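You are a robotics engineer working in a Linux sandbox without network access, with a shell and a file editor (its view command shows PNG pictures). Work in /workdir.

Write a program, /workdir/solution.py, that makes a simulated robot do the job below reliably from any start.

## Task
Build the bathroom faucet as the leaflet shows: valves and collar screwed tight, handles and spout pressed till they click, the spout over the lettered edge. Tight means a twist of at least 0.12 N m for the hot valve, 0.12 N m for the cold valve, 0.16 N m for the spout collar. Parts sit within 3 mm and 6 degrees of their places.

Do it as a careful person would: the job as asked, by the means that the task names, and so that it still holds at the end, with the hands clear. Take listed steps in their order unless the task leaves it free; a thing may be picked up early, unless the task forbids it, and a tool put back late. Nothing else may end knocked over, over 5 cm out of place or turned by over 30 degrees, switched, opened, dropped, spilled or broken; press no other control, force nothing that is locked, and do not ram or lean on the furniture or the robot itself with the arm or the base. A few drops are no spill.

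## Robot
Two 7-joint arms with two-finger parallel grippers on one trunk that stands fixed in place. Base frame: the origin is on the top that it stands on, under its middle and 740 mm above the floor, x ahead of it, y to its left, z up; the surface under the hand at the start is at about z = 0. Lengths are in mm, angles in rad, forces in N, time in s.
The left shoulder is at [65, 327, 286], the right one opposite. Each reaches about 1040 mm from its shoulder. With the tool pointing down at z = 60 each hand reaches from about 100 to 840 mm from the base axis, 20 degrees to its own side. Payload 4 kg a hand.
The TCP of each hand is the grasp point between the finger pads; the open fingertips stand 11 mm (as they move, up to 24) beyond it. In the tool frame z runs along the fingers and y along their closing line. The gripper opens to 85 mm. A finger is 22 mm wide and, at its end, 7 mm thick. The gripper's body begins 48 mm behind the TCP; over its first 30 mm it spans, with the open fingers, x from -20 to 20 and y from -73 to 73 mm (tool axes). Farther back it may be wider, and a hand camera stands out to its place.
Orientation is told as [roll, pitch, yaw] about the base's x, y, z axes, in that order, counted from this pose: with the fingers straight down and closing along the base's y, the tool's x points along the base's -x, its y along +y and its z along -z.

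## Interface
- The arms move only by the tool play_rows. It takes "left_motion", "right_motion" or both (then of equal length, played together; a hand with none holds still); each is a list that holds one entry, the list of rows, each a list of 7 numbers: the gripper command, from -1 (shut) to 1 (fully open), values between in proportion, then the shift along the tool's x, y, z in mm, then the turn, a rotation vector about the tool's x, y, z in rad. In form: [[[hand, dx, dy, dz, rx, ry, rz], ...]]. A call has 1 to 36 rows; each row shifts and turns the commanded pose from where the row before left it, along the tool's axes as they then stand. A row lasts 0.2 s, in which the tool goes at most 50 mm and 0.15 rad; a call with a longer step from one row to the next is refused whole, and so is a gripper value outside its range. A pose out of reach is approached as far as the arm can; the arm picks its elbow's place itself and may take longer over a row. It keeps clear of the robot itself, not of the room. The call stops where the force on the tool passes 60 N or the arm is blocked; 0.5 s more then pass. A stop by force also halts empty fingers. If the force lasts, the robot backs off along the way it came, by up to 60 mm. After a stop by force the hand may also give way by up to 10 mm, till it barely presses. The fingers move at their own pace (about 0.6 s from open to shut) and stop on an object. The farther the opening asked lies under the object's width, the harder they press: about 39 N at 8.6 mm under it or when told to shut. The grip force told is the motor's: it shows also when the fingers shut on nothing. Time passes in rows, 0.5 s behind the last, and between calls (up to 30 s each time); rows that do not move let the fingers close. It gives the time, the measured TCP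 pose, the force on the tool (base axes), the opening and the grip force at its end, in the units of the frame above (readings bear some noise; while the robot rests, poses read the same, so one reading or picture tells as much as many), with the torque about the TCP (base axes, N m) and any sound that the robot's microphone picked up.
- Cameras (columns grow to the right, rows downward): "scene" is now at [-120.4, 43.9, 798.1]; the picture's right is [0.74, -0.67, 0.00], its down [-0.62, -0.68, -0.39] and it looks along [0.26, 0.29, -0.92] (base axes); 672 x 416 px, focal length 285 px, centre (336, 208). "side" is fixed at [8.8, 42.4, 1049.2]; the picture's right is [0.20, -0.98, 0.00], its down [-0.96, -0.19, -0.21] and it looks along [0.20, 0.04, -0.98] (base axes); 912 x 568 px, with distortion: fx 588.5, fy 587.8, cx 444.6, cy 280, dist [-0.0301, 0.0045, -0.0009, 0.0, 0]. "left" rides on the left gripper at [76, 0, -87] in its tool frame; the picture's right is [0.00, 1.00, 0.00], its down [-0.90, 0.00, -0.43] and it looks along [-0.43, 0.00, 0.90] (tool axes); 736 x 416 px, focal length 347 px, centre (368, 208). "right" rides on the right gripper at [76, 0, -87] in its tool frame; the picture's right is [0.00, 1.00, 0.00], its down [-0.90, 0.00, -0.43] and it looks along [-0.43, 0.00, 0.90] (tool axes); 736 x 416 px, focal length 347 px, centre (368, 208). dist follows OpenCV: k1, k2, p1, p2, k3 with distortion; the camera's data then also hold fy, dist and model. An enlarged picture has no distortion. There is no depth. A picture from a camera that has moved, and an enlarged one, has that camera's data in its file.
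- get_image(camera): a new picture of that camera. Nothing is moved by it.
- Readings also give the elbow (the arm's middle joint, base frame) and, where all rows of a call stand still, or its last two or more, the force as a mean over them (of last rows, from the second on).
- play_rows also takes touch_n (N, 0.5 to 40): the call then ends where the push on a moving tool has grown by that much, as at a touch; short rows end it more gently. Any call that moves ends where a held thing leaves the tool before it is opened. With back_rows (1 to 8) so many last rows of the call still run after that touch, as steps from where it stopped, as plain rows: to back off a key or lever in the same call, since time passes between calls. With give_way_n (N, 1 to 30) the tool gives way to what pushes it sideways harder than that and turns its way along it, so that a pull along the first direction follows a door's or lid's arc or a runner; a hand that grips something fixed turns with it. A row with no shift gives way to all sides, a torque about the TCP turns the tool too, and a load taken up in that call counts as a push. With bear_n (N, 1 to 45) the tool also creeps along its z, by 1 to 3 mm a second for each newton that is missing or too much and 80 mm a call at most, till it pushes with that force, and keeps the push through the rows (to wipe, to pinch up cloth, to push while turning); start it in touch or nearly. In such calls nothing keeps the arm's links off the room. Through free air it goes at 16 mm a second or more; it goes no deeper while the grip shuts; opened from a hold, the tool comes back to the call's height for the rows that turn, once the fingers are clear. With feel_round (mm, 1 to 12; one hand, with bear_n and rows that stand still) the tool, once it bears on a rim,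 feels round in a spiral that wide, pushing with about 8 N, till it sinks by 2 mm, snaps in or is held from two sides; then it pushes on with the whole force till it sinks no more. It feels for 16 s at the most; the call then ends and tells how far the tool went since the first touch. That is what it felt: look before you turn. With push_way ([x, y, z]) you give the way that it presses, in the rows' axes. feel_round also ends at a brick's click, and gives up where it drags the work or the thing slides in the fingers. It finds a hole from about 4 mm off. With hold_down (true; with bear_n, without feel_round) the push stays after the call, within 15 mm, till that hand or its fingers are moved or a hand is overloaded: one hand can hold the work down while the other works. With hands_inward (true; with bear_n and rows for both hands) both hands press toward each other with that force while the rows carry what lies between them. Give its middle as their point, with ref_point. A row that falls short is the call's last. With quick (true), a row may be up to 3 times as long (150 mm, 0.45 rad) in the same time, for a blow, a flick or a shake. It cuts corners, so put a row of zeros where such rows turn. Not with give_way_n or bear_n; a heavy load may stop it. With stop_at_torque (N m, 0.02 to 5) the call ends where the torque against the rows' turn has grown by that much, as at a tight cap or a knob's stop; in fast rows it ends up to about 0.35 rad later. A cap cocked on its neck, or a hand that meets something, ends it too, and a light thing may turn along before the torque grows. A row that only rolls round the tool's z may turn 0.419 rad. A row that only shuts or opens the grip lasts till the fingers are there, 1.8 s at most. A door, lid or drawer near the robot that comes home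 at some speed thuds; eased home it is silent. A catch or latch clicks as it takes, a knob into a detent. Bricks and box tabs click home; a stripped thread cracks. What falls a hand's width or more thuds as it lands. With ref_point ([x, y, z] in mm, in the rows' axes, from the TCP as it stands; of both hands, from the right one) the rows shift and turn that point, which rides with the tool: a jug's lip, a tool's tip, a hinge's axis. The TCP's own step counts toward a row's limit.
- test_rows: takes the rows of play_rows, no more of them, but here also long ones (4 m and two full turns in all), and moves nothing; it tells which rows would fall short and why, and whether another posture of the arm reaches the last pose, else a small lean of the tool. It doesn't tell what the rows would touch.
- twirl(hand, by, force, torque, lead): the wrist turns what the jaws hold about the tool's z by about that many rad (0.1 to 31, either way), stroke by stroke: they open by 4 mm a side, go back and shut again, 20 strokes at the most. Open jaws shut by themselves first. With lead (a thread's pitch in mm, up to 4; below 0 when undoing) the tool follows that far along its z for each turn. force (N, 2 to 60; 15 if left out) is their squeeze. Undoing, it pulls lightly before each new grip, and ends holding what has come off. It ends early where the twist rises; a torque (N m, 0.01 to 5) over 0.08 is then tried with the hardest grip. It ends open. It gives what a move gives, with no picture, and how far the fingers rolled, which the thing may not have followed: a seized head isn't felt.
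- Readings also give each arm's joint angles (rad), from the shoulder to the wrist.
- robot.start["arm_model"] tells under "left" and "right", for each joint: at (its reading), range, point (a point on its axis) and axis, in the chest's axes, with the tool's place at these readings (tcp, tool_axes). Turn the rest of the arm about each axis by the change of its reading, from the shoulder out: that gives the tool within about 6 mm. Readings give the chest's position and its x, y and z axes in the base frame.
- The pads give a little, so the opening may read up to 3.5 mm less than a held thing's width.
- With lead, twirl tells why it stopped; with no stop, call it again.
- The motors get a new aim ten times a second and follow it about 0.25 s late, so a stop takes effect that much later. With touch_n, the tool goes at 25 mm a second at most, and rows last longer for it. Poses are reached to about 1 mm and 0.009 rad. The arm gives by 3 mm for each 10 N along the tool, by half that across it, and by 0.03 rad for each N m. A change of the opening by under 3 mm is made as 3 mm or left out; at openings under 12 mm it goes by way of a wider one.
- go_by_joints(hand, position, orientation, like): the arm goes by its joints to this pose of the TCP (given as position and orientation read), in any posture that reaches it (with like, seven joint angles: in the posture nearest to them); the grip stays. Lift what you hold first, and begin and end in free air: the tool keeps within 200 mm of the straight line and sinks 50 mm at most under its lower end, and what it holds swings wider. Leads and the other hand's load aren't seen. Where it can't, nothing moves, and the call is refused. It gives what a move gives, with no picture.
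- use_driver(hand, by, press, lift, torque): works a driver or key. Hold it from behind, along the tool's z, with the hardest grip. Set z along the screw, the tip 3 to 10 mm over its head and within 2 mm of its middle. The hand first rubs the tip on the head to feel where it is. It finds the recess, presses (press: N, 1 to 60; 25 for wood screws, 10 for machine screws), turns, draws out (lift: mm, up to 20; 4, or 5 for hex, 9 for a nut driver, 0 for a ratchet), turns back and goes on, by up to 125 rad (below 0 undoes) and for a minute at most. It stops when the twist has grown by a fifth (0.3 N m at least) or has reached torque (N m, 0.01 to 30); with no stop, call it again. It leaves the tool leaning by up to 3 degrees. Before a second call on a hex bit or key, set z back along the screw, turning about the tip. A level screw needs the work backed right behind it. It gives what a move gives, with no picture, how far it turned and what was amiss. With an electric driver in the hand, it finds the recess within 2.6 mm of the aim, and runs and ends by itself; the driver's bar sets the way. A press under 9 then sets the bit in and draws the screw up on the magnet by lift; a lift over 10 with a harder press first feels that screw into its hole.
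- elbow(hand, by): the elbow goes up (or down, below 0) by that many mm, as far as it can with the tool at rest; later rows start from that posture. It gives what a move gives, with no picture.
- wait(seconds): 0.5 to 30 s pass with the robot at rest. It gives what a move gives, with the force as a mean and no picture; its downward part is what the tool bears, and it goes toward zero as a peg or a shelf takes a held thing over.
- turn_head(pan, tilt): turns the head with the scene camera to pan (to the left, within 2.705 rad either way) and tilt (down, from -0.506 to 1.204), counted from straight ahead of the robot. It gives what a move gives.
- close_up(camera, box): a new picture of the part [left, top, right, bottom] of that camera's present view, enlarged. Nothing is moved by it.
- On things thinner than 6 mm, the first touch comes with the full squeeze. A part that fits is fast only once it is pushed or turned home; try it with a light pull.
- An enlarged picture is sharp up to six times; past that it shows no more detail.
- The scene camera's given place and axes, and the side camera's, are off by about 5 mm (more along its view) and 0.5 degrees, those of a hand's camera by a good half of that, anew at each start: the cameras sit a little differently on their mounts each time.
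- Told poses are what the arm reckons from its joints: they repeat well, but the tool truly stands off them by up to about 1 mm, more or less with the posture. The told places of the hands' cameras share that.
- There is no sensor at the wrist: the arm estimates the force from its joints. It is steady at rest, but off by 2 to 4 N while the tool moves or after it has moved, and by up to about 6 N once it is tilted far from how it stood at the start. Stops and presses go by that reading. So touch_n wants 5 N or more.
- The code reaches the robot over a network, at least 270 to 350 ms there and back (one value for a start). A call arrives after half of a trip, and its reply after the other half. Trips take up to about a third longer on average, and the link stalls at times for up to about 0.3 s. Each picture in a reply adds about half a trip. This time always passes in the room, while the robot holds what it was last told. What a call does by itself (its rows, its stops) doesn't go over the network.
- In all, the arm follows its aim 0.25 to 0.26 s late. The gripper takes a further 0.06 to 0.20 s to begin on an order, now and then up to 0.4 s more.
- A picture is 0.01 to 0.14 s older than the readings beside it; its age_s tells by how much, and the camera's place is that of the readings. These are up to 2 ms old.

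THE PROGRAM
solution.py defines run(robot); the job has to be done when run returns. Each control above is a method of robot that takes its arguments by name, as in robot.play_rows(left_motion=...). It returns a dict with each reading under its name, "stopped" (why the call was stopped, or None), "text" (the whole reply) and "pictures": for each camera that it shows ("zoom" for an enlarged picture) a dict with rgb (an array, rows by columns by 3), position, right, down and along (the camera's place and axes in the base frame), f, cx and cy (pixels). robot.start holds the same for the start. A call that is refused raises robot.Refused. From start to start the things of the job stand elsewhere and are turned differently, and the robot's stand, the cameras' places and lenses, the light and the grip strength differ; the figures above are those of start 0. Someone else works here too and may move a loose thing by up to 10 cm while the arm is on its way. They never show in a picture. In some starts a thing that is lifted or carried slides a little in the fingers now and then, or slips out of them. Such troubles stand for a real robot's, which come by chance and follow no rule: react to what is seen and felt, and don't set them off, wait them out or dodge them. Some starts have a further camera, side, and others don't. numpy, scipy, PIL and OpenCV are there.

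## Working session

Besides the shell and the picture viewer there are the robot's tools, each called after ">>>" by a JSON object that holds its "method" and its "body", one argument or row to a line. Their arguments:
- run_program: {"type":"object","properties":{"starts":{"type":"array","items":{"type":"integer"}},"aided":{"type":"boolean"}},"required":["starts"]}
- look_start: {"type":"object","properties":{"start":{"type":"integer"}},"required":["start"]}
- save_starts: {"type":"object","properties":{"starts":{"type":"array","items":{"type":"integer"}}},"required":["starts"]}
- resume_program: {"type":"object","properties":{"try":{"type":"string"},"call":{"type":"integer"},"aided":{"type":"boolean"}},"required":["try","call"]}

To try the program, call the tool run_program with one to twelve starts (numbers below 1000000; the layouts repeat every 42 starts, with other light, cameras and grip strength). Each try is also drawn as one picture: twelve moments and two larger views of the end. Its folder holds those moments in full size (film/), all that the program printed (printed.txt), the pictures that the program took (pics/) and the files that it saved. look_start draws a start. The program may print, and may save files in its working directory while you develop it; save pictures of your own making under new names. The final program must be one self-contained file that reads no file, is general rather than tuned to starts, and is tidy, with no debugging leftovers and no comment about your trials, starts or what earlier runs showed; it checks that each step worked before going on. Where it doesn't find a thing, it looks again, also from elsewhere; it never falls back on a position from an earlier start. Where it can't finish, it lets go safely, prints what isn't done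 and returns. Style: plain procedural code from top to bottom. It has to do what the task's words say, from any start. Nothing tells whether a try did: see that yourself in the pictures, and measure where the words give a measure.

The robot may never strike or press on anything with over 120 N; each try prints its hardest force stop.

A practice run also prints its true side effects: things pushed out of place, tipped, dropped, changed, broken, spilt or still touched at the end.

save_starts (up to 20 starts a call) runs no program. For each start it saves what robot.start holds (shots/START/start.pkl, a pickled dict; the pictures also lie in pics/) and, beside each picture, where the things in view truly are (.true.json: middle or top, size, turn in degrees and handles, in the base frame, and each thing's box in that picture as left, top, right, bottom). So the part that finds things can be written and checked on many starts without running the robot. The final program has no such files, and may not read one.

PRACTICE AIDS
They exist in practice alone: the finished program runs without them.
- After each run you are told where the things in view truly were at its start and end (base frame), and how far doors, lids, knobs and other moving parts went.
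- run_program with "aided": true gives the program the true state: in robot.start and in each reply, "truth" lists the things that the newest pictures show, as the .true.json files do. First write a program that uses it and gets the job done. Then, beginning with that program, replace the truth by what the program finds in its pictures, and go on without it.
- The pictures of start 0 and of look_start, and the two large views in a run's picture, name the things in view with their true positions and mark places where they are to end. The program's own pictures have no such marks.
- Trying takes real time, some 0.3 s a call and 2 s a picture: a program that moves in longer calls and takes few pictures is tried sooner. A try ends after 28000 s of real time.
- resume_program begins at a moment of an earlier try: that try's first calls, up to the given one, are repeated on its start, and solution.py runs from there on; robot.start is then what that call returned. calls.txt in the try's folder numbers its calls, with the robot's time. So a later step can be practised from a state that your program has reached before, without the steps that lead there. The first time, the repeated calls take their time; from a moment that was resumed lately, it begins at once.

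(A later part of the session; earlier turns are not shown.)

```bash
               for hand in HANDS for posture, cost in viewpoints(hand, point, far)]
    if not options:
        return None
    best = min(options, key=lambda option: option.cost)
    calibrate(best.hand)
    go(best)
    return best.hand


def hand_views(about, seen):
    """Pictures from the hands of what the views so far did not show, then of the whole table anew."""
    for chance in (0, 3):
        spots = table_spots(30, 20) + 12 * Z
        spots = spots[distance(trunk_solids() + things_about(PARTS), spots) > 8]
        for _ in range(9):
            for view in seen:
                solids = view.hiding + things_about(["wall"])
                hidden = [~in_sight(view.pose[:3, 3], spots + shift, solids) for shift in ring(0, 15)[0][::3]]
                spots = spots[~in_picture(view, project(view, spots), 25) | np.any(hidden, 0)]
            if not len(spots):
                break
            apart = np.linalg.norm(spots[:, None] - spots, axis=2)
            point = spots[((apart < 130) @ np.exp(-np.linalg.norm(spots - about, axis=1) / 130)).argmax()]
            spots, hand, seen = spots[np.linalg.norm(spots - point, axis=1) > 50], look_at(point, 340, chance), []
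            if hand:
                seen = [snap(hand)]
                yield seen[0]
        seen = []


def calibrate(hand):
    """Find how the hand's camera truly sits, and the plate's exact place, from pictures taken all round it."""
    if hand in S.plates:
        return
    park(other(hand))
    point = apply(S.things["plate"], (-10, 0, 40))
    postures_round = sorted((posture for posture, _ in viewpoints(hand, point, 270, (0, 0.3, -0.3, 0.5))), key=lambda q: q[6])
    if not postures_round:
        return
    views = []
    for k in np.unique(np.linspace(0, len(postures_round) - 1, 4).round().astype(int)):
        travel(hand, postures_round[k])
        views.append(snap(hand, point, 95))
    for view in views:
        cover_up(view, view.hiding)
    rough = shake("plate", views[0], S.things["plate"], (9, 9, 0, 0, 0, 0.02), 5)
    found = fit("plate", views, rough, (4, 4, 0, 0, 0, 0.02), (5, 4, 3, 2, 1.2, 0.8, 0.5, 0.5),
                things_about(["plate"]), (3, 3, 5, 0.006, 0.006, 0.006))
    say("calibrated", hand, found.match, found.mount[:3, 3], rotvec(found.mount[:3, :3]) * 1000, ps(found.pose), found.pose[:3, 3] - S.things["plate"][:3, 3])  # DEBUG
    if found.match < 0.3:
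        raise Trouble(f"the {hand} camera does not show the plate clearly")
    if not S.plates:
        error = found.pose @ inverse(S.things["plate"])
        S.things = {name: error @ pose for name, pose in S.things.items()}
    S.plates[hand], S.mount[hand] = found.pose, S.mount[hand] @ found.mount


def survey():
    """Find all that is on the table."""
    find_plate()
    middle, seen = S.things["plate"][:3, 3], []
    for hand in HANDS:
        park(hand)
    call("turn_head", pan=0.0, tilt=1.15)
    wide = snap("scene")
    measure_table(wide)
    for name in ("leaflet", *BLOCKS):
        notice(name, wide, least=0.45)
    for view in head_views(middle):
        seen.append(view)
        for name in missing():
            notice(name, view)
        if set(missing()) <= set(BLOCKS):
            break
    for view in itertools.islice(hand_views(middle, seen), 5) if set(missing()) - set(BLOCKS) else ():
        for name in missing():
            notice(name, view)
        if set(missing()) <= set(BLOCKS):
            break


def views_for(name):
    """Ever more pictures to look for a lost part in: where it was last, from the head, from all over the table."""
    about, seen = S.last_seen.get(name, S.things["plate"][:3, 3]) * (1, 1, 0) + 15 * Z, []
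    hand = look_at(about, 330)
    if hand:
        yield snap(hand, about, 130)
        yield snap(hand)
    S.toppled.add(name)
    for view in head_views(about):
        seen.append(view)
        yield view
    yield from hand_views(about, seen)


def locate(name):
    """The part's pose; it is searched for if it is not known."""
    if name not in S.things and not any(notice(name, view) for view in views_for(name)):
        raise Trouble(f"the {name} is not to be found")
    return S.things[name]


def look_closer(hand, name):
    """Measure a part from over it, and see what has changed about it; tells whether it is still thereabouts."""
    place, size = middle_of(name, S.things[name]), 95 if name == "spout" else 50
    wide = snap(hand)
    for thing in (*BLOCKS, "spout", *ROUND):
        if thing != name and thing not in S.done:
            before = middle_of(thing, S.things[thing]) if thing in S.things else place
            if np.linalg.norm(before - place) < 220:
                notice(thing, wide, near(before, 150), 0.45)
    if notice(name, snap(hand, place, size), near(place, size), 0.33) or notice(name, wide, near(place, 160)):
        return True
    del S.things[name]
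    return False


def sight_plate(hand, name):
    """Lay the plate anew on a picture from over the part's place, so that the arm's own errors drop out."""
    view = snap(hand, seat(name, 45)[:3, 3], 85)
    screens = things_about(["plate"]) + (solids_of(name, view.tool @ S.held.in_tool) if S.held else [])
    known = S.plates.get(hand, S.things["plate"])
    found = fit("plate", [cover_up(view, view.hiding)], known, (1.5, 1.5, 0.7, 0, 0, 0.004), (2, 1.2, 0.8, 0.5), screens)
    S.things["plate"] = found.pose if found.match > 0.2 and gap(found.pose, known)[0] < 3.5 else known
    S.log("plate", view, found)  # DEBUG
    say("  plate", found.match, found.pose[:3, 3] - known[:3, 3])  # DEBUG


def sight_load():
    """See how the part lies in the jaws: it may have shifted or swung about the closing line."""
    held = S.held
    view = snap(held.hand, apply(S.aim[held.hand] @ held.in_tool, (0, 0, 0.6 * held.grip.height)), 25 + 0.45 * held.grip.height)
    view.pose = S.mount[held.hand]
    cover_up(view, finger_solids(np.eye(4), opening(held.hand)))
    pads, fits = (0, 0, fingertip(held.grip.width) - 12), []
    for swing, shift in [(0, 0.7), (0, 4), (0.15, 3), (-0.15, 3), (0.35, 3), (-0.35, 3)]:
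        spread = (shift, 0.4, shift, 0.01, 0.025 * shift, 0.01 if held.name in ROUND else 0.06)
        rough = shake(held.name, view, turned(held.in_tool, Y * swing, pads), spread, 1.5, False)
        fits.append(fit(held.name, [view], rough, spread, (1.2, 0.8, 0.5, 0.4)))
        fits[-1].match -= 0.06 * (shift > 1)
    best = max(fits, key=lambda found: found.match)
    S.log(held.name, view, best)  # DEBUG
    say("  load", [round(f.match, 2) for f in fits], best.pose[:3, 3] - held.in_tool[:3, 3], rotvec(best.pose[:3, :3] @ held.in_tool[:3, :3].T))  # DEBUG
    if best.match > 0.25:
        held.in_tool = in_grasp(held.name, best.pose, np.eye(4))


def sight_seat(hand, name):
    """The part's pose in its place, in the plate's frame; None if it is not there."""
    heights, fits = SEATS[name], []
    view = snap(hand, middle_of(name, seat(name, heights.rest)), 80 if name == "spout" else 45)
    cover_up(view, view.hiding)
    screens = things_about([name, "wall"])
    for height in {heights.rest, heights.home, min(heights.entry, heights.rest + 12)}:
        for spin in (0, 0.35, 0.7) if kind_of(name) == "valve" else (0,):
            spread = (0.5, 0.5, 2, 0.03, 0.03, 0.15 * (name not in ROUND or kind_of(name) == "valve"))
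            rough = shake(name, view, seat(name, height) @ flat(0, 0, spin), spread, 1.5, False)
            fits.append(judge(name, view, fit(name, [view], rough, spread, (1.2, 0.8, 0.5, 0.4), screens)))
    best = max(fits, key=lambda found: found.quality)
    S.log(name, view, best)  # DEBUG
    say("  seat", round(best.quality, 2), round(best.match, 2), ps(inverse(S.things["plate"]) @ best.pose))  # DEBUG
    if best.quality < 0.3:
        return None
    S.things[name] = best.pose
    return inverse(S.things["plate"]) @ best.pose
EOF
cat > src/60_work.py <<'EOF'


# ---------------------------------------------------------------- handling the parts

def withdraw(hand, by=HOVER):
    glide(hand, backed(S.aim[hand], by))


def lose(name, where):
    """Note that a part has left the jaws or its place, and may lie anyhow."""
    S.things.pop(name, None)
    S.held, S.last_seen[name] = None, where
    S.toppled.add(name)


def check_load():
    """Make sure that the part is still between the jaws."""
    held = S.held
    if opening(held.hand) < held.grip.width - 7:
        lose(held.name, tool_pose(held.hand)[:3, 3])
        raise Trouble(f"the {held.name} has slipped out")


def come_down(hand, goal, touch=10):
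    """Bring the tool gently to a pose along its own axis; tells whether it got there."""
    glide(hand, backed(goal, 32))
    glide(hand, goal, touch_n=touch)
    return gap(tool_pose(hand), goal)[0] < 4


def take(name, pick):
    """Go over the part, look again, grip it and lift it; tells whether it lay as the pick was planned."""
    hand, planned = pick.hand, S.things[name]
    calibrate(hand)
    set_opening(hand, pick.grip.width + JAW_ROOM + 15)
    go(pick)
    if not look_closer(hand, name):
        return False
    pose = S.things[name]
    closing = max((c for group in closings(name, pose) for c in group), key=lambda c: c @ pick.at[:3, 1])
    grasp = grasp_of(name, pose, closing, pick.lean)
    far, angle = gap(grasp, pick.at)
    say("  seen", ps(pose), "off", round(far, 1), round(angle, 2))  # DEBUG
    if far > 25 or angle > 0.3 or angle_between(pose[:3, 2], planned[:3, 2]) > 0.3 or not best_posture(
            hand, [backed(grasp), grasp], hand_balls(pick.grip.width + JAW_ROOM - 2), surroundings(hand, name)):
        return False
    set_opening(hand, pick.grip.width + JAW_ROOM)
    glide(hand, backed(grasp))
    if come_down(hand, grasp):
        set_opening(hand, 0)
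        if -5 < opening(hand) - pick.grip.width < 2.5:
            across = inverse(tool_pose(hand)) @ pose
            across = moved(across, -Y * apply(across, (0, 0, pick.grip.height))[1])
            S.held = SimpleNamespace(hand=hand, name=name, grip=pick.grip, in_tool=in_grasp(name, across, np.eye(4)))
            del S.things[name]
            glide(hand, moved(S.aim[hand], Z * HOVER))
            check_load()
            return True
        set_opening(hand, pick.grip.width + JAW_ROOM)
    S.toppled.add(name)
    withdraw(hand)
    raise Trouble(f"the jaws missed the {name}")


def let_go():
    """Open the jaws a little and draw the hand back."""
    held, S.held = S.held, None
    S.things[held.name] = tool_pose(held.hand) @ held.in_tool
    S.last_seen[held.name] = middle_of(held.name, S.things[held.name])
    set_opening(held.hand, held.grip.width + JAW_ROOM)
    withdraw(held.hand)


def lower(tool, margin, beyond):
    """Lower the held part from a little above this tool pose till it touches; gives how high it stayed."""
    hand = S.held.hand
    glide(hand, moved(tool, Z * margin))
    check_load()
    glide(hand, moved(tool, -Z * beyond), touch_n=6)
    check_load()
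    return tool_pose(hand)[2, 3] - tool[2, 3]


def put_aside(choices):
    """Put the held part down on the table, at the first of the rests that the arm can get to."""
    held = S.held
    for poses in choices:
        place = set_down(held.name, held, poses, 45)
        if place:
            go(place)
            lower(place.at, 15, 3)
            S.toppled.add(held.name)
            return let_go()
    raise Trouble(f"there is no place to put the {held.name} down")


def insert(name):
    """Bring the held part into its place till it rests, and let go; tells whether it went in."""
    held, heights = S.held, SEATS[name]
    hand, depth, place = held.hand, heights.entry - heights.rest, None
    for attempt in range(5):
        poses, rise = seat_poses(name)
        place = place or set_down(name, held, poses, rise)
        if not place:
            return False
        go(place)
        check_load()
        sight_load()
        sight_plate(hand, name)
        tool = min(np.array(seat_poses(name)[0]) @ inverse(held.in_tool), key=lambda pose: gap(pose, place.at)[1])
        if gap(tool, place.at)[1] > 0.12:
            place = None
            continue
        glide(hand, moved(tool, Z * rise))
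        high = lower(tool, depth + 5, 3)
        say("  lowered", round(high, 1), force(hand))  # DEBUG
        if high > min(depth / 2, 6) and attempt and abs(high - depth) < 4:
            play(hand, [[-1, 0, 0, 0, 0, 0, 0]] * 2, bear_n=8, feel_round=4, push_way=(-S.aim[hand][2, :3]).tolist())
            check_load()
            say("  felt", extra(S.now))  # DEBUG
            high = lower(moved(S.aim[hand], Z * (tool[2, 3] - S.aim[hand][2, 3])), S.aim[hand][2, 3] - tool[2, 3] + 1, 3)
        if high <= min(depth / 2, 6):
            let_go()
            return True
        glide(hand, moved(S.aim[hand], Z * (rise - high)))
        check_load()
    return False


def drag(name):
    """Slide a part that the jaws can't get at toward free table, with the shut fingertips on its top."""
    pose, others = S.things[name], things_about([name]) + trunk_solids()
    balls, point = load_balls(name, pose), apply(pose, (0, 0, grip_on(name, pose).height))
    top = point + Z * max(h for h in range(40) if distance(solids_of(name, pose), (point + Z * h)[None])[0] <= 0)
    shifts = [rot(Z * a) @ X * 40 for a in TURNS]
    room = [sum(min((distance(others, balls[:, :3] + t * shift) - balls[:, 3]).min(), 30 * t) / t for t in (0.25, 0.6, 1))
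            + 3 * S.random.random() for shift in shifts]
    for shift in [shifts[k] for k in np.argsort(room)[:-4:-1]]:
        for lean in (0, 0.3, 0.6):
            axes = [rot(Z * a) @ TOOL_DOWN @ rot(Y * s * lean) for a in TURNS[::2] for s in {1, -1 if lean else 1}]
            tools = [frame(top - fingertip(0) * each[:, 2], each) for each in axes]
            way = either_hand(name, [[backed(tool), tool, moved(tool, shift)] for tool in tools], hand_balls(2))
            if way:
                calibrate(way.hand)
                set_opening(way.hand, 0)
                go(way)
                glide(way.hand, moved(way.at, Z * 12))
                glide(way.hand, moved(way.at, -Z * 6), touch_n=6)
                glide(way.hand, moved(S.aim[way.hand], shift), step=5, bear_n=7)
                withdraw(way.hand)
                S.things[name] = moved(pose, 0.7 * shift)
                set_opening(way.hand, 60)
                return look_closer(way.hand, name)
    raise Trouble(f"no hand can get at the {name}")


def bring(name):
    """One go at getting the part into its place; tells whether it is there now."""
    pose = locate(name)
    straight = straight_way(name, pose)
    way = straight or way_by_rest(name, pose)
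    say(name, ps(pose), way and (way.pick.hand, way.pick.lean, bool(straight)))  # DEBUG
    if not way:
        drag(name)
    elif take(name, way.pick):
        if straight and insert(name):
            return sight_seat(way.pick.hand, name) is not None
        put_aside(itertools.chain([] if straight else [way.poses], rests(name)))
    return False


def stand_over(name, paths, width):
    """Bring a hand over the part in its place; gives the hand and its path, laid on the plate as seen from there."""
    before = S.things["plate"]
    way = either_hand(name, paths, hand_balls(width))
    if not way:
        return None
    calibrate(way.hand)
    set_opening(way.hand, width)
    go(way)
    sight_plate(way.hand, name)
    way.path = S.things["plate"] @ inverse(before) @ way.path
    return way


def screw(name):
    """Turn a valve or the collar in, stroke by stroke, till the twist is there twice running."""
    heights, grip, pitch = SEATS[name], GRIPS[kind_of(name)], PITCHES[kind_of(name)]
    home = seat(name, heights.home + 4)
    tools = [grasp_of(name, home, rot(Z * a) @ home[:3, 1], 0) for a in TURNS]
    for steps in (8, 4, 2) if kind_of(name) == "valve" else (8, 6, 4, 2):
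        paths = [[backed(tool, 50)] + [tool @ flat(0, 0, a) for a in TURNS[:steps + 1]] for tool in tools]
        way = stand_over(name, paths, grip.width + 17)
        if way:
            break
    else:
        raise Trouble(f"no hand can turn the {name}")
    hand, bottom, stops = way.hand, way.path[1], 0
    rise = np.clip(S.things[name][2, 3] - heights.home, 0, heights.rest - heights.home + 1)
    say("screw", hand, steps, rise)  # DEBUG
    if not come_down(hand, backed(bottom, rise)):
        withdraw(hand, 45)
        raise Trouble(f"the jaws can't get round the {name}")
    for _ in range(int(45 / TURNS[steps])):
        rise = tool_pose(hand)[2, 3] - bottom[2, 3]
        reply = call("twirl", hand=hand, by=float(TURNS[steps]), force=15, torque=TWIST, lead=pitch if rise > 0 else 0.01)
        S.aim[hand], S.grip[hand] = tool_pose(hand), 2 * opening(hand) / FULL_WIDTH - 1
        say("   ", round(rise, 1), opening(hand), force(hand), extra(reply), quiet=True)  # DEBUG
        stops = stops + 1 if "twist" in reply["text"] else 0
        if stops == 2 or "hold nothing" in reply["text"]:
            break
        roll = rotvec(S.aim[hand][:3, :3].T @ bottom[:3, :3])[2]
        rows = [[S.grip[hand], 0, 0, 0, 0, 0, roll / 6]] * 6
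        change = inverse(S.aim[hand] @ flat(0, 0, roll)) @ backed(bottom, max(S.aim[hand][2, 3] - bottom[2, 3], -1))
        play(hand, rows + [[S.grip[hand], *change[:3, 3].tolist(), *rotvec(change[:3, :3]).tolist()]])
    withdraw(hand, 50)
    found = sight_seat(hand, name)
    say("  stops", stops, _)  # DEBUG
    return stops == 2 and found is not None and abs(found[2, 3] - heights.home) < 2.2


def press(hand):
    """Bear down ever harder till a click is heard."""
    before, still = S.clicks, [[-1, 0, 0, 0, 0, 0, 0]] * 8
    for push in (14, 24, 34, 45):
        if S.clicks == before:
            play(hand, still, bear_n=push, give_way_n=2)
            say("    press", push, force(hand), S.now[hand + "_position"], extra(S.now))  # DEBUG
    for _ in range(3):
        if S.clicks == before:
            play(hand, [[-1, 0, 0, 1.2, 0, 0, 0]] + still[:2])
            say("    more", force(hand), S.now[hand + "_position"], extra(S.now))  # DEBUG


def press_handle(name):
    """Press a handle home with the shut fingertips."""
    top = seat(name, SEATS[name].home + SOLIDS["handle"][0][3] + fingertip(0))
    tools = [top @ frame(axes=rot(Z * a) @ TOOL_DOWN) for a in TURNS]
    way = stand_over(name, [[backed(tool, 20), tool] for tool in tools], 0)
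    if not way:
        raise Trouble(f"no hand can press the {name}")
    glide(way.hand, backed(way.path[1], 10))
    glide(way.hand, way.path[1], touch_n=6)
    press(way.hand)
    withdraw(way.hand, 30)
    set_opening(way.hand, 60)
    return sight_seat(way.hand, name)


def press_spout(clicked):
    """Take the spout from above, turn it over the lettered edge and press it home."""
    goal = seat("spout", SEATS["spout"].rest)
    askew = wrap(heading(S.things["spout"][:3, 0]) - heading(goal[:3, 0]))
    tools = [grasp_of("spout", goal, s * goal[:3, 1], 0) for s in (1, -1)]
    paths = [[backed(tool @ flat(0, 0, -askew), 55), tool @ flat(0, 0, -askew), tool] for tool in tools]
    way = stand_over("spout", paths, GRIPS["spout"].width + JAW_ROOM + 8)
    if not way:
        raise Trouble("no hand can press the spout")
    hand = way.hand
    if come_down(hand, way.path[1]):
        set_opening(hand, 0)
        glide(hand, way.path[2], turn=0.05)
        if not clicked:
            press(hand)
        glide(hand, backed(tool_pose(hand), 1))
        set_opening(hand, GRIPS["spout"].width + JAW_ROOM + 8)
    glide(hand, way.path[0] @ flat(0, 0, askew))
    return sight_seat(hand, "spout")


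def fasten(name, clicks):
    """Finish a part that rests in its place and check it; `clicks` had been heard before it came there."""
    kind, found = kind_of(name), inverse(S.things["plate"]) @ S.things[name]
    if kind in PITCHES:
        return screw(name)
    if kind == "handle" and S.clicks == clicks:
        found = press_handle(name)
    if kind == "spout":
        found = press_spout(S.clicks > clicks)
    if found is None or (kind in ("handle", "spout") and S.clicks == clicks):
        return False
    return abs(found[2, 3] - SEATS[name].home) < 2.5 and (kind != "spout" or abs(wrap(heading(-found[:3, 0]))) < 0.06)


def in_place(name):
    """Whether the part was last seen standing in its place."""
    if name not in S.things:
        return False
    found, heights = inverse(S.things["plate"]) @ S.things[name], SEATS[name]
    return (math.hypot(found[0, 3] - heights.x, found[1, 3] - heights.y) < 4 and found[2, 2] > 0.98
            and heights.home - 3 < found[2, 3] < heights.rest + 4)


def recover():
    """Get the hands free and clear after a step that went wrong."""
    if S.held:
        with contextlib.suppress(Trouble):
            check_load()
            put_aside(rests(S.held.name))


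def install(name):
    """Bring a part to its place and fasten it, going on from whatever happens to it on the way."""
    clicks = S.clicks
    for _ in range(12):
        try:
            if not in_place(name):
                clicks = S.clicks
                bring(name)
            if in_place(name) and fasten(name, clicks):
                return
        except (Trouble, S.robot.Refused) as trouble:
            print(f"{name}: {trouble}")
            recover()
    raise Trouble(f"the {name} could not be fitted")


def run(robot):
    begin(robot)
    try:
        survey()
        say("survey", missing(), S.table.ravel())  # DEBUG
        for name in PARTS:
            install(name)
            S.done.append(name)
        print("The faucet is built.")
    except (Trouble, robot.Refused) as trouble:
        print(f"Stopped: {trouble}. Not done: {', '.join(name for name in PARTS if name not in S.done)}.")
    if S.held:
        let_go()
    for hand in HANDS if "wall" in S.things else ():
        with contextlib.suppress(Trouble, robot.Refused):
            park(hand)
EOF
python3 - <<'EOF'
p='/workdir/src/00_head.py'; s=open(p).read()
s=s.replace("import functools\n","import contextlib\nimport functools\nimport itertools\n")
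open(p,'w').write(s)
p='/workdir/dev/dbg.py'; s=open(p).read()
s=s[:s.index('def draw_trace')]+'''def ps(P): return f"{P[:3,3].round(1)} z{(P[:3,2]*1000).round()} y{heading(P[:3,0]):.2f}"
LINES=[]
def say(*a, quiet=False):
    LINES.append(f"{S.now['clock']:.0f} " + ' '.join(f'{x:.2f}' if isinstance(x, float) else str(x) for x in a))
    if getattr(S, 'loud', 0): print(LINES[-1])
VIEWS=[]; FOUND=[]
def _log(name, view, found=0):
    if not getattr(S, 'saving', 0): return
    if found == 0:
        view.n = len(VIEWS); say('   view', view.n, name)
        VIEWS.append(dict(tag=name, pose=view.pose, tool=getattr(view, 'tool', None), f=view.f, middle=view.middle, jpg=cv2.imencode('.jpg', view.rgb[..., ::-1], [1, 95])[1], things=dict(S.things), q={h: joints(h) for h in HANDS}, w={h: opening(h) for h in HANDS}, mount=dict(S.mount), clock=S.now['clock'], held=S.held and dict(vars(S.held)), hiding=view.hiding, toppled=set(S.toppled), table=getattr(S, 'table', None)))
    elif found is not None:
        FOUND.append(dict(name=name, n=view.n, cam=view.pose, **{k: v for k, v in vars(found).items()}))
        if getattr(found, 'quality', 0) > .25: say('     found', name, round(found.quality, 2), middle_of(name, found.pose).round())
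S.log = _log
_run = run
def run(robot):
    import time
    S.saving = 1; t = time.process_time()
    try: _run(robot)
    finally:
        say('cpu', time.process_time() - t)
        open('say.txt', 'w').write('\\n'.join(LINES))
        pickle.dump((VIEWS, FOUND, {k: v for k, v in robot.start.items() if k != 'pictures'}), open('views.pkl', 'wb'))
'''
s=s.replace("flat(*c[:2], yaw - math.pi/2, 5.5) @ frame((-37, 0, 0), rot(Y*.035))","flat(*c[:2], yaw - math.pi/2, 5) @ frame((-34, 0, 0))")
open(p,'w').write(s)
EOF
cat > dev/t2.py <<'EOF'
from offline import *
for s in map(int,sys.argv[1:]):
    r,T=load_start(s)
    if 'plate' not in T: print(s,'no plate'); continue
    S.things=T; S.table=np.array([[-377,-700],[473,700.]]); o=f'{s}:'
    S.now=dict(S.now)
    for h in HANDS: S.now[h+'_joint angles']=PARKED
    for n in PARTS:
        t=time.time()
        if n in T:
            w=straight_way(n,T[n]); k=''
            if not w: w=way_by_rest(n,T[n]); k='REST'
            o+=f" {n[0]}{n.split()[-1][:2]}="+(f"{w.pick.hand[0]}{w.pick.lean:.1f}{k}" if w else 'NONE')
        T[n]=seat(n,SEATS[n].home); kind=kind_of(n)
        if kind in PITCHES:
            home=seat(n,SEATS[n].home+4); tools=[grasp_of(n,home,rot(Z*a)@home[:3,1],0) for a in TURNS]
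            for steps in (8,6,4,2,0):
                w=either_hand(n,[[backed(tool,50)]+[tool@flat(0,0,a) for a in TURNS[:steps+1]] for tool in tools],hand_balls(GRIPS[kind].width+17))
                if w: break
            o+=f"/{w.hand[0]}{steps}" if w else '/NOSCREW'
        if kind=='handle':
            top=seat(n,77+26+fingertip(0)); tools=[top@frame(axes=rot(Z*a)@TOOL_DOWN) for a in TURNS]
            w=either_hand(n,[[backed(t_,20),t_] for t_ in tools],hand_balls(0)); o+='/'+w.hand[0] if w else '/NOPRESS'
        if kind=='spout':
            g=seat(n,37.6); w=either_hand(n,[[backed(t_,55),t_] for t_ in [grasp_of(n,g,k*g[:3,1],0) for k in (1,-1)]],hand_balls(35)); o+='/'+w.hand[0] if w else '/NOPRESS'
        if time.time()-t>8: o+=f'({time.time()-t:.0f}s)'
    print(o,flush=True)
EOF
cd dev && export OMP_NUM_THREADS=1 OPENBLAS_NUM_THREADS=1 && (python3 t2.py $(seq 0 2 41) > /tmp/a.txt 2>&1 & python3 t2.py $(seq 1 2 41) > /tmp/b.txt 2>&1; wait); sort -n /tmp/a.txt /tmp/b.txt
```

```text
0: hva=r-0.8/r8/r8 cco=r0.3/r8 fco=r0.3 sco=l-0.3 hha=r0.3/r cha=r0.0/r rro=r0.0 ssp=r0.0/r
1: hva=r-0.7/r8 cva=NONE/r8 cco=r0.0/r8 fco=r0.0 sco=l0.0 hha=r0.0/r cha=l0.0/r rro=r0.0 ssp=r0.0/r
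2: hva=r-0.7/r8 cva=r-0.7/r8 cco=l0.3/r8 fco=r0.3 sco=r-0.3 hha=r0.0/r cha=l0.0/r rro=r0.0 ssp=r0.0/r
3: hva=l-0.3REST/r8 cva=r-0.3REST/r8 cco=l0.0/r8 fco=r0.0 sco=r0.0 hha=l0.0/l cha=r0.0/r rro=r0.0 ssp=r0.0/l
4: hva=l-0.8/r8 cva=l-0.7/r8 cco=l0.0/r8 fco=l0.0 sco=r0.0 hha=r0.0/l cha=r0.0/r rro=r0.8 ssp=l0.8/r
5: hva=r-0.3/r8 cva=NONE/r8 cco=l0.3/r8 fco=r0.0 sco=l0.0 hha=r0.0/r cha=r0.0/r rro=l0.0 ssp=r0.0/r
6: hva=r0.3REST/r8 cva=l0.0REST/r8 cco=r0.0/r8 fco=r0.0 sco=l0.0 hha=r0.0/r cha=l0.3/r rro=r0.0 ssp=r0.0/r
7: hva=r0.8/r8 cva=NONE/r8 cco=r-0.3/r8 fco=r0.0 sco=r0.0 hha=l0.0/r cha=r0.0/r rro=l0.0 ssp=l0.0/r
8: hva=r0.7/r8 cva=l0.9/r8 cco=r0.0/r8 fco=l0.3 sco=l0.0 hha=r0.0/r cha=r0.0/r rro=r0.0 ssp=r0.0/r
9: hva=l-0.5/r8 cva=NONE/r8 cco=l0.3/r8 fco=l-0.3 sco=l0.0 hha=r0.0/r cha=l0.0/r rro=r0.0 ssp=r0.0/r
10: hva=l0.8/r8 cva=NONE/r8 cco=r0.0/r8 fco=r0.0 sco=l0.0 hha=l0.3/r cha=r0.0/r rro=r0.0 ssp=r0.0/r
11: hva=r0.0REST/r8 cva=NONE/r8 cco=l0.3/r8 fco=r0.0 sco=r0.0 hha=r0.0/r cha=r0.0/r rro=l0.0 ssp=r0.0/r
12:/r8 cva=r0.7/r8 cco=l-0.3/r8 fco=r0.3 sco=l0.5 hha=l0.3/r cha=r0.3/r rro=r0.0 ssp=r0.0/r
13 no plate
14 no plate
15: hva=l0.7/l8 cva=l0.8/r8 cco=r0.0/r8 fco=r0.3 sco=l0.0 hha=r0.3/l cha=r0.0/r rro=r0.0 ssp=r0.0/r
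16: hva=r-0.3REST/r8 cva=l0.8REST/r8 cco=l0.3/r8 fco=l0.3 sco=l0.0 hha=r0.0/r cha=r0.0/r rro=r0.0 ssp=r0.0/r
17: hva=l0.7/r8 cva=l0.5/r8 cco=r0.0/r8 fco=r0.0 sco=r0.0 hha=l0.3/r cha=r0.0/r rro=l0.0 ssp=r0.0/r
18: hva=l0.3REST/r8 cva=r0.8/r8 cco=l-0.8REST/r8 fco=r-0.3 sco=l-0.3 hha=r0.0/r cha=r0.0/r rro=r0.0 ssp=r0.0/r
19: hva=r-0.3REST/r8 cva=r0.0REST/r8 cco=l0.3/r8 fco=l0.3 sco=l0.3 hha=r0.0/r cha=r0.0/r rro=r0.0 ssp=r0.0/r
20: hva=r0.7/r8 cva=l-0.8/r8 cco=l0.3/r8 fco=r0.0 sco=r-0.3 hha=r0.0/r cha=r0.0/r rro=r0.0 ssp=r0.0/r
21: hva=l-0.8/r8 cva=NONE/r8 cco=r0.0/r8 fco=l-0.3 sco=l0.3 hha=r0.0/r cha=r0.0/r rro=r0.0 ssp=r0.0/r
22 no plate
23: hva=r-0.3REST/l8 cva=r0.7/r8 cco=l0.3/r8 fco=l-0.3 sco=l0.3 hha=l0.3/l cha=r0.0/r rro=r0.0 ssp=r0.0/r
24: hva=l0.3REST/r8 cva=r0.8/r8 cco=l-0.3/r8 fco=r0.0 sco=l0.3 hha=r0.3/r cha=l0.3/r rro=r0.0 ssp=r0.0/r
25: hva=l0.8/r8 cva=NONE/r8 cco=l0.3/r8 fco=r0.0 sco=l0.0 hha=r0.0/r cha=l0.0/r rro=r0.0 ssp=r0.0/r
26: hva=NONE/r8 cva=r0.8/r8 cco=r0.0/r8 fco=l0.0 sco=r0.0 hha=l0.3/r cha=l0.0/r rro=r0.0 ssp=r0.0/r
27: hva=r0.0REST/r8 cva=r0.5/r8 cco=l0.0/r8 fco=r0.0 sco=r0.0 hha=r0.0/r cha=l0.0/r rro=l0.0 ssp=l0.0/r
28: hva=r0.8/r8 cva=l-0.3REST/r8 cco=r0.0/r8 fco=l0.3 sco=l0.0 hha=r0.0/r cha=r0.0/r rro=l0.0 ssp=r0.0/r
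29 no plate
30: hva=l-0.3REST/r8 cva=NONE/l8 cco=r0.0/l8 fco=l0.0 sco=r0.0 hha=l0.0/r cha=l0.3/l rro=r0.0 ssp=l0.0/l
31 no plate
32 no plate
33: hva=r-0.8/r8 cva=r-0.5REST/l8 cco=l0.3/l8 fco=r0.0 sco=r-0.3 hha=r0.0/r cha=l0.0/l rro=l0.0 ssp=l0.0/r
34: hva=l-0.3REST/l8/r8 cco=r0.0/r8 fco=l0.3 sco=l0.0 hha=l0.0/l cha=r0.0/r rro=r0.0 ssp=r0.0/r
35: hva=NONE/r8 cva=l-0.8/r8 cco=l0.0/r8 fco=r0.0 sco=r0.0 hha=l0.3/r cha=l0.0/r rro=r0.0 ssp=r0.0/r
36: hva=l0.8/r8 cva=r-0.3REST/r8 cco=l0.3/r8 fco=r0.0 sco=r-0.3 hha=r0.0/r cha=r0.0/r rro=r0.0 ssp=r0.0/r
37: hva=l-0.7/r8 cva=l0.0REST/r8 cco=r-0.3/r8 fco=l0.3 sco=l0.3 hha=r0.0/r cha=l0.3/r rro=r0.0 ssp=r0.0/r
38 no plate
39:/r8 cva=r0.8/r8 cco=l0.3/r8 fco=l0.3 sco=r-0.3 hha=r0.0/r cha=r0.0/r rro=l0.0 ssp=r0.0/r
40: hva=l-0.3REST/r8 cva=l-0.3REST/r8 cco=r0.0/r8 fco=r0.0 sco=r0.0 hha=r0.0/r cha=l0.0/r rro=l0.0 ssp=l0.0/r
41: hva=l0.8/r8 cva=NONE/r8 cco=l0.0/r8 fco=r0.0 sco=l0.0 hha=l0.0/l cha=r0.3/r rro=l0.8 ssp=r0.0/r
```

```bash
cd /workdir && ls -la . src dev && wc -l src/*
```

```text
.:
total 96
drwxr-xr-x 10 agent agent  4096 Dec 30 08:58 .
drwxr-xr-x 22 root  root   4096 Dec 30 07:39 ..
drwxr-xr-x  2 agent agent  4096 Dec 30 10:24 __pycache__
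drwxr-xr-x  2 agent agent  4096 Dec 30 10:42 dev
drwxr-xr-x  2 agent agent  4096 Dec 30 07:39 pics
drwxr-xr-x 34 agent agent  4096 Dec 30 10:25 runs
drwxr-xr-x 46 agent agent  4096 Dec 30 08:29 shots
-rw-r--r--  1 agent agent 47260 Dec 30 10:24 solution.py
drwxr-xr-x  2 agent agent  4096 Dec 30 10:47 src
drwxr-xr-x  3 agent agent  4096 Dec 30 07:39 start0
drwxr-xr-x  2 agent agent  4096 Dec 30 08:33 view

dev:
total 66616
drwxr-xr-x  2 agent agent     4096 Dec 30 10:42 .
drwxr-xr-x 10 agent agent     4096 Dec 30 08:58 ..
-rwxr-xr-x  1 agent agent      124 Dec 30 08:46 build.sh
-rw-r--r--  1 agent agent     1807 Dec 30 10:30 c1.py
-rw-r--r--  1 agent agent     2044 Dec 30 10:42 c2.py
-rw-r--r--  1 agent agent     1328 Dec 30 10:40 c3.py
-rw-r--r--  1 agent agent      457 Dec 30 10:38 c3s.py
-rw-r--r--  1 agent agent     1127 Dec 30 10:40 c4.py
-rw-r--r--  1 agent agent      968 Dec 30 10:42 c5.py
-rw-r--r--  1 agent agent      627 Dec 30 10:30 data.py
-rw-r--r--  1 agent agent     3261 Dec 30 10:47 dbg.py
-rw-r--r--  1 agent agent     4486 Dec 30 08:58 exp_a.py
-rw-r--r--  1 agent agent     5324 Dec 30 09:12 exp_b.py
-rw-r--r--  1 agent agent     1813 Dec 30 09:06 exp_c.py
-rw-r--r--  1 agent agent     3380 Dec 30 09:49 exp_d.py
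-rw-r--r--  1 agent agent     2769 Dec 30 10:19 exp_e.py
-rw-r--r--  1 agent agent      163 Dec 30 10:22 exp_f.py
-rw-r--r--  1 agent agent     3001 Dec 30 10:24 exp_g.py
-rw-r--r--  1 agent agent     3218 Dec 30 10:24 exp_lib.py
-rw-r--r--  1 agent agent      702 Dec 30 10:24 exp_lib2.py
-rw-r--r--  1 agent agent     2946 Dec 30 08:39 g1.py
-rw-r--r--  1 agent agent      611 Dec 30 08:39 g2.py
-rw-r--r--  1 agent agent      496 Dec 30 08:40 g3.pkl
-rw-r--r--  1 agent agent     2304 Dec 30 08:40 g3.py
-rw-r--r--  1 agent agent     6602 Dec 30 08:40 g4.pkl
-rw-r--r--  1 agent agent     2917 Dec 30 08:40 g4.py
-rw-r--r--  1 agent agent     1964 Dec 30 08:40 g5.py
-rw-r--r--  1 agent agent     1041 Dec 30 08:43 g6.py
-rw-r--r--  1 agent agent     1137 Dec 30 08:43 g7.py
-rw-r--r--  1 agent agent     3062 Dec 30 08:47 g8.py
-rw-r--r--  1 agent agent 47793298 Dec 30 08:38 geo1.pkl
-rw-r--r--  1 agent agent 20250127 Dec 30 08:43 geo2.pkl
-rw-r--r--  1 agent agent     2523 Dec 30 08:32 lib0.py
-rw-r--r--  1 agent agent      758 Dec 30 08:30 mont.py
-rw-r--r--  1 agent agent      624 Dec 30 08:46 offline.py
-rw-r--r--  1 agent agent      948 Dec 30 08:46 t1.py
-rw-r--r--  1 agent agent     1522 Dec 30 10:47 t2.py
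-rw-r--r--  1 agent agent      612 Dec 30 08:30 truth.py
-rw-r--r--  1 agent agent      534 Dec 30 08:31 truth2.py
-rw-r--r--  1 agent agent     3491 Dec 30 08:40 vis0.py

src:
total 104
drwxr-xr-x  2 agent agent  4096 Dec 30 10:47 .
drwxr-xr-x 10 agent agent  4096 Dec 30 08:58 ..
-rw-r--r--  1 agent agent  7075 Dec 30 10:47 00_head.py
-rw-r--r--  1 agent agent  3340 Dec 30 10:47 10_geom.py
-rw-r--r--  1 agent agent 11209 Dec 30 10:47 20_arm.py
-rw-r--r--  1 agent agent  4512 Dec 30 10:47 30_motion.py
-rw-r--r--  1 agent agent 10083 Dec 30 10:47 40_sight.py
-rw-r--r--  1 agent agent 12226 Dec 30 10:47 45_find.py
-rw-r--r--  1 agent agent  7309 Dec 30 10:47 50_plan.py
-rw-r--r--  1 agent agent 12316 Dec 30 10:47 55_look.py
-rw-r--r--  1 agent agent 14028 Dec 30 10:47 60_work.py
  115 src/00_head.py
  110 src/10_geom.py
  226 src/20_arm.py
  126 src/30_motion.py
  192 src/40_sight.py
  238 src/45_find.py
  154 src/50_plan.py
  265 src/55_look.py
  333 src/60_work.py
 1759 total
```

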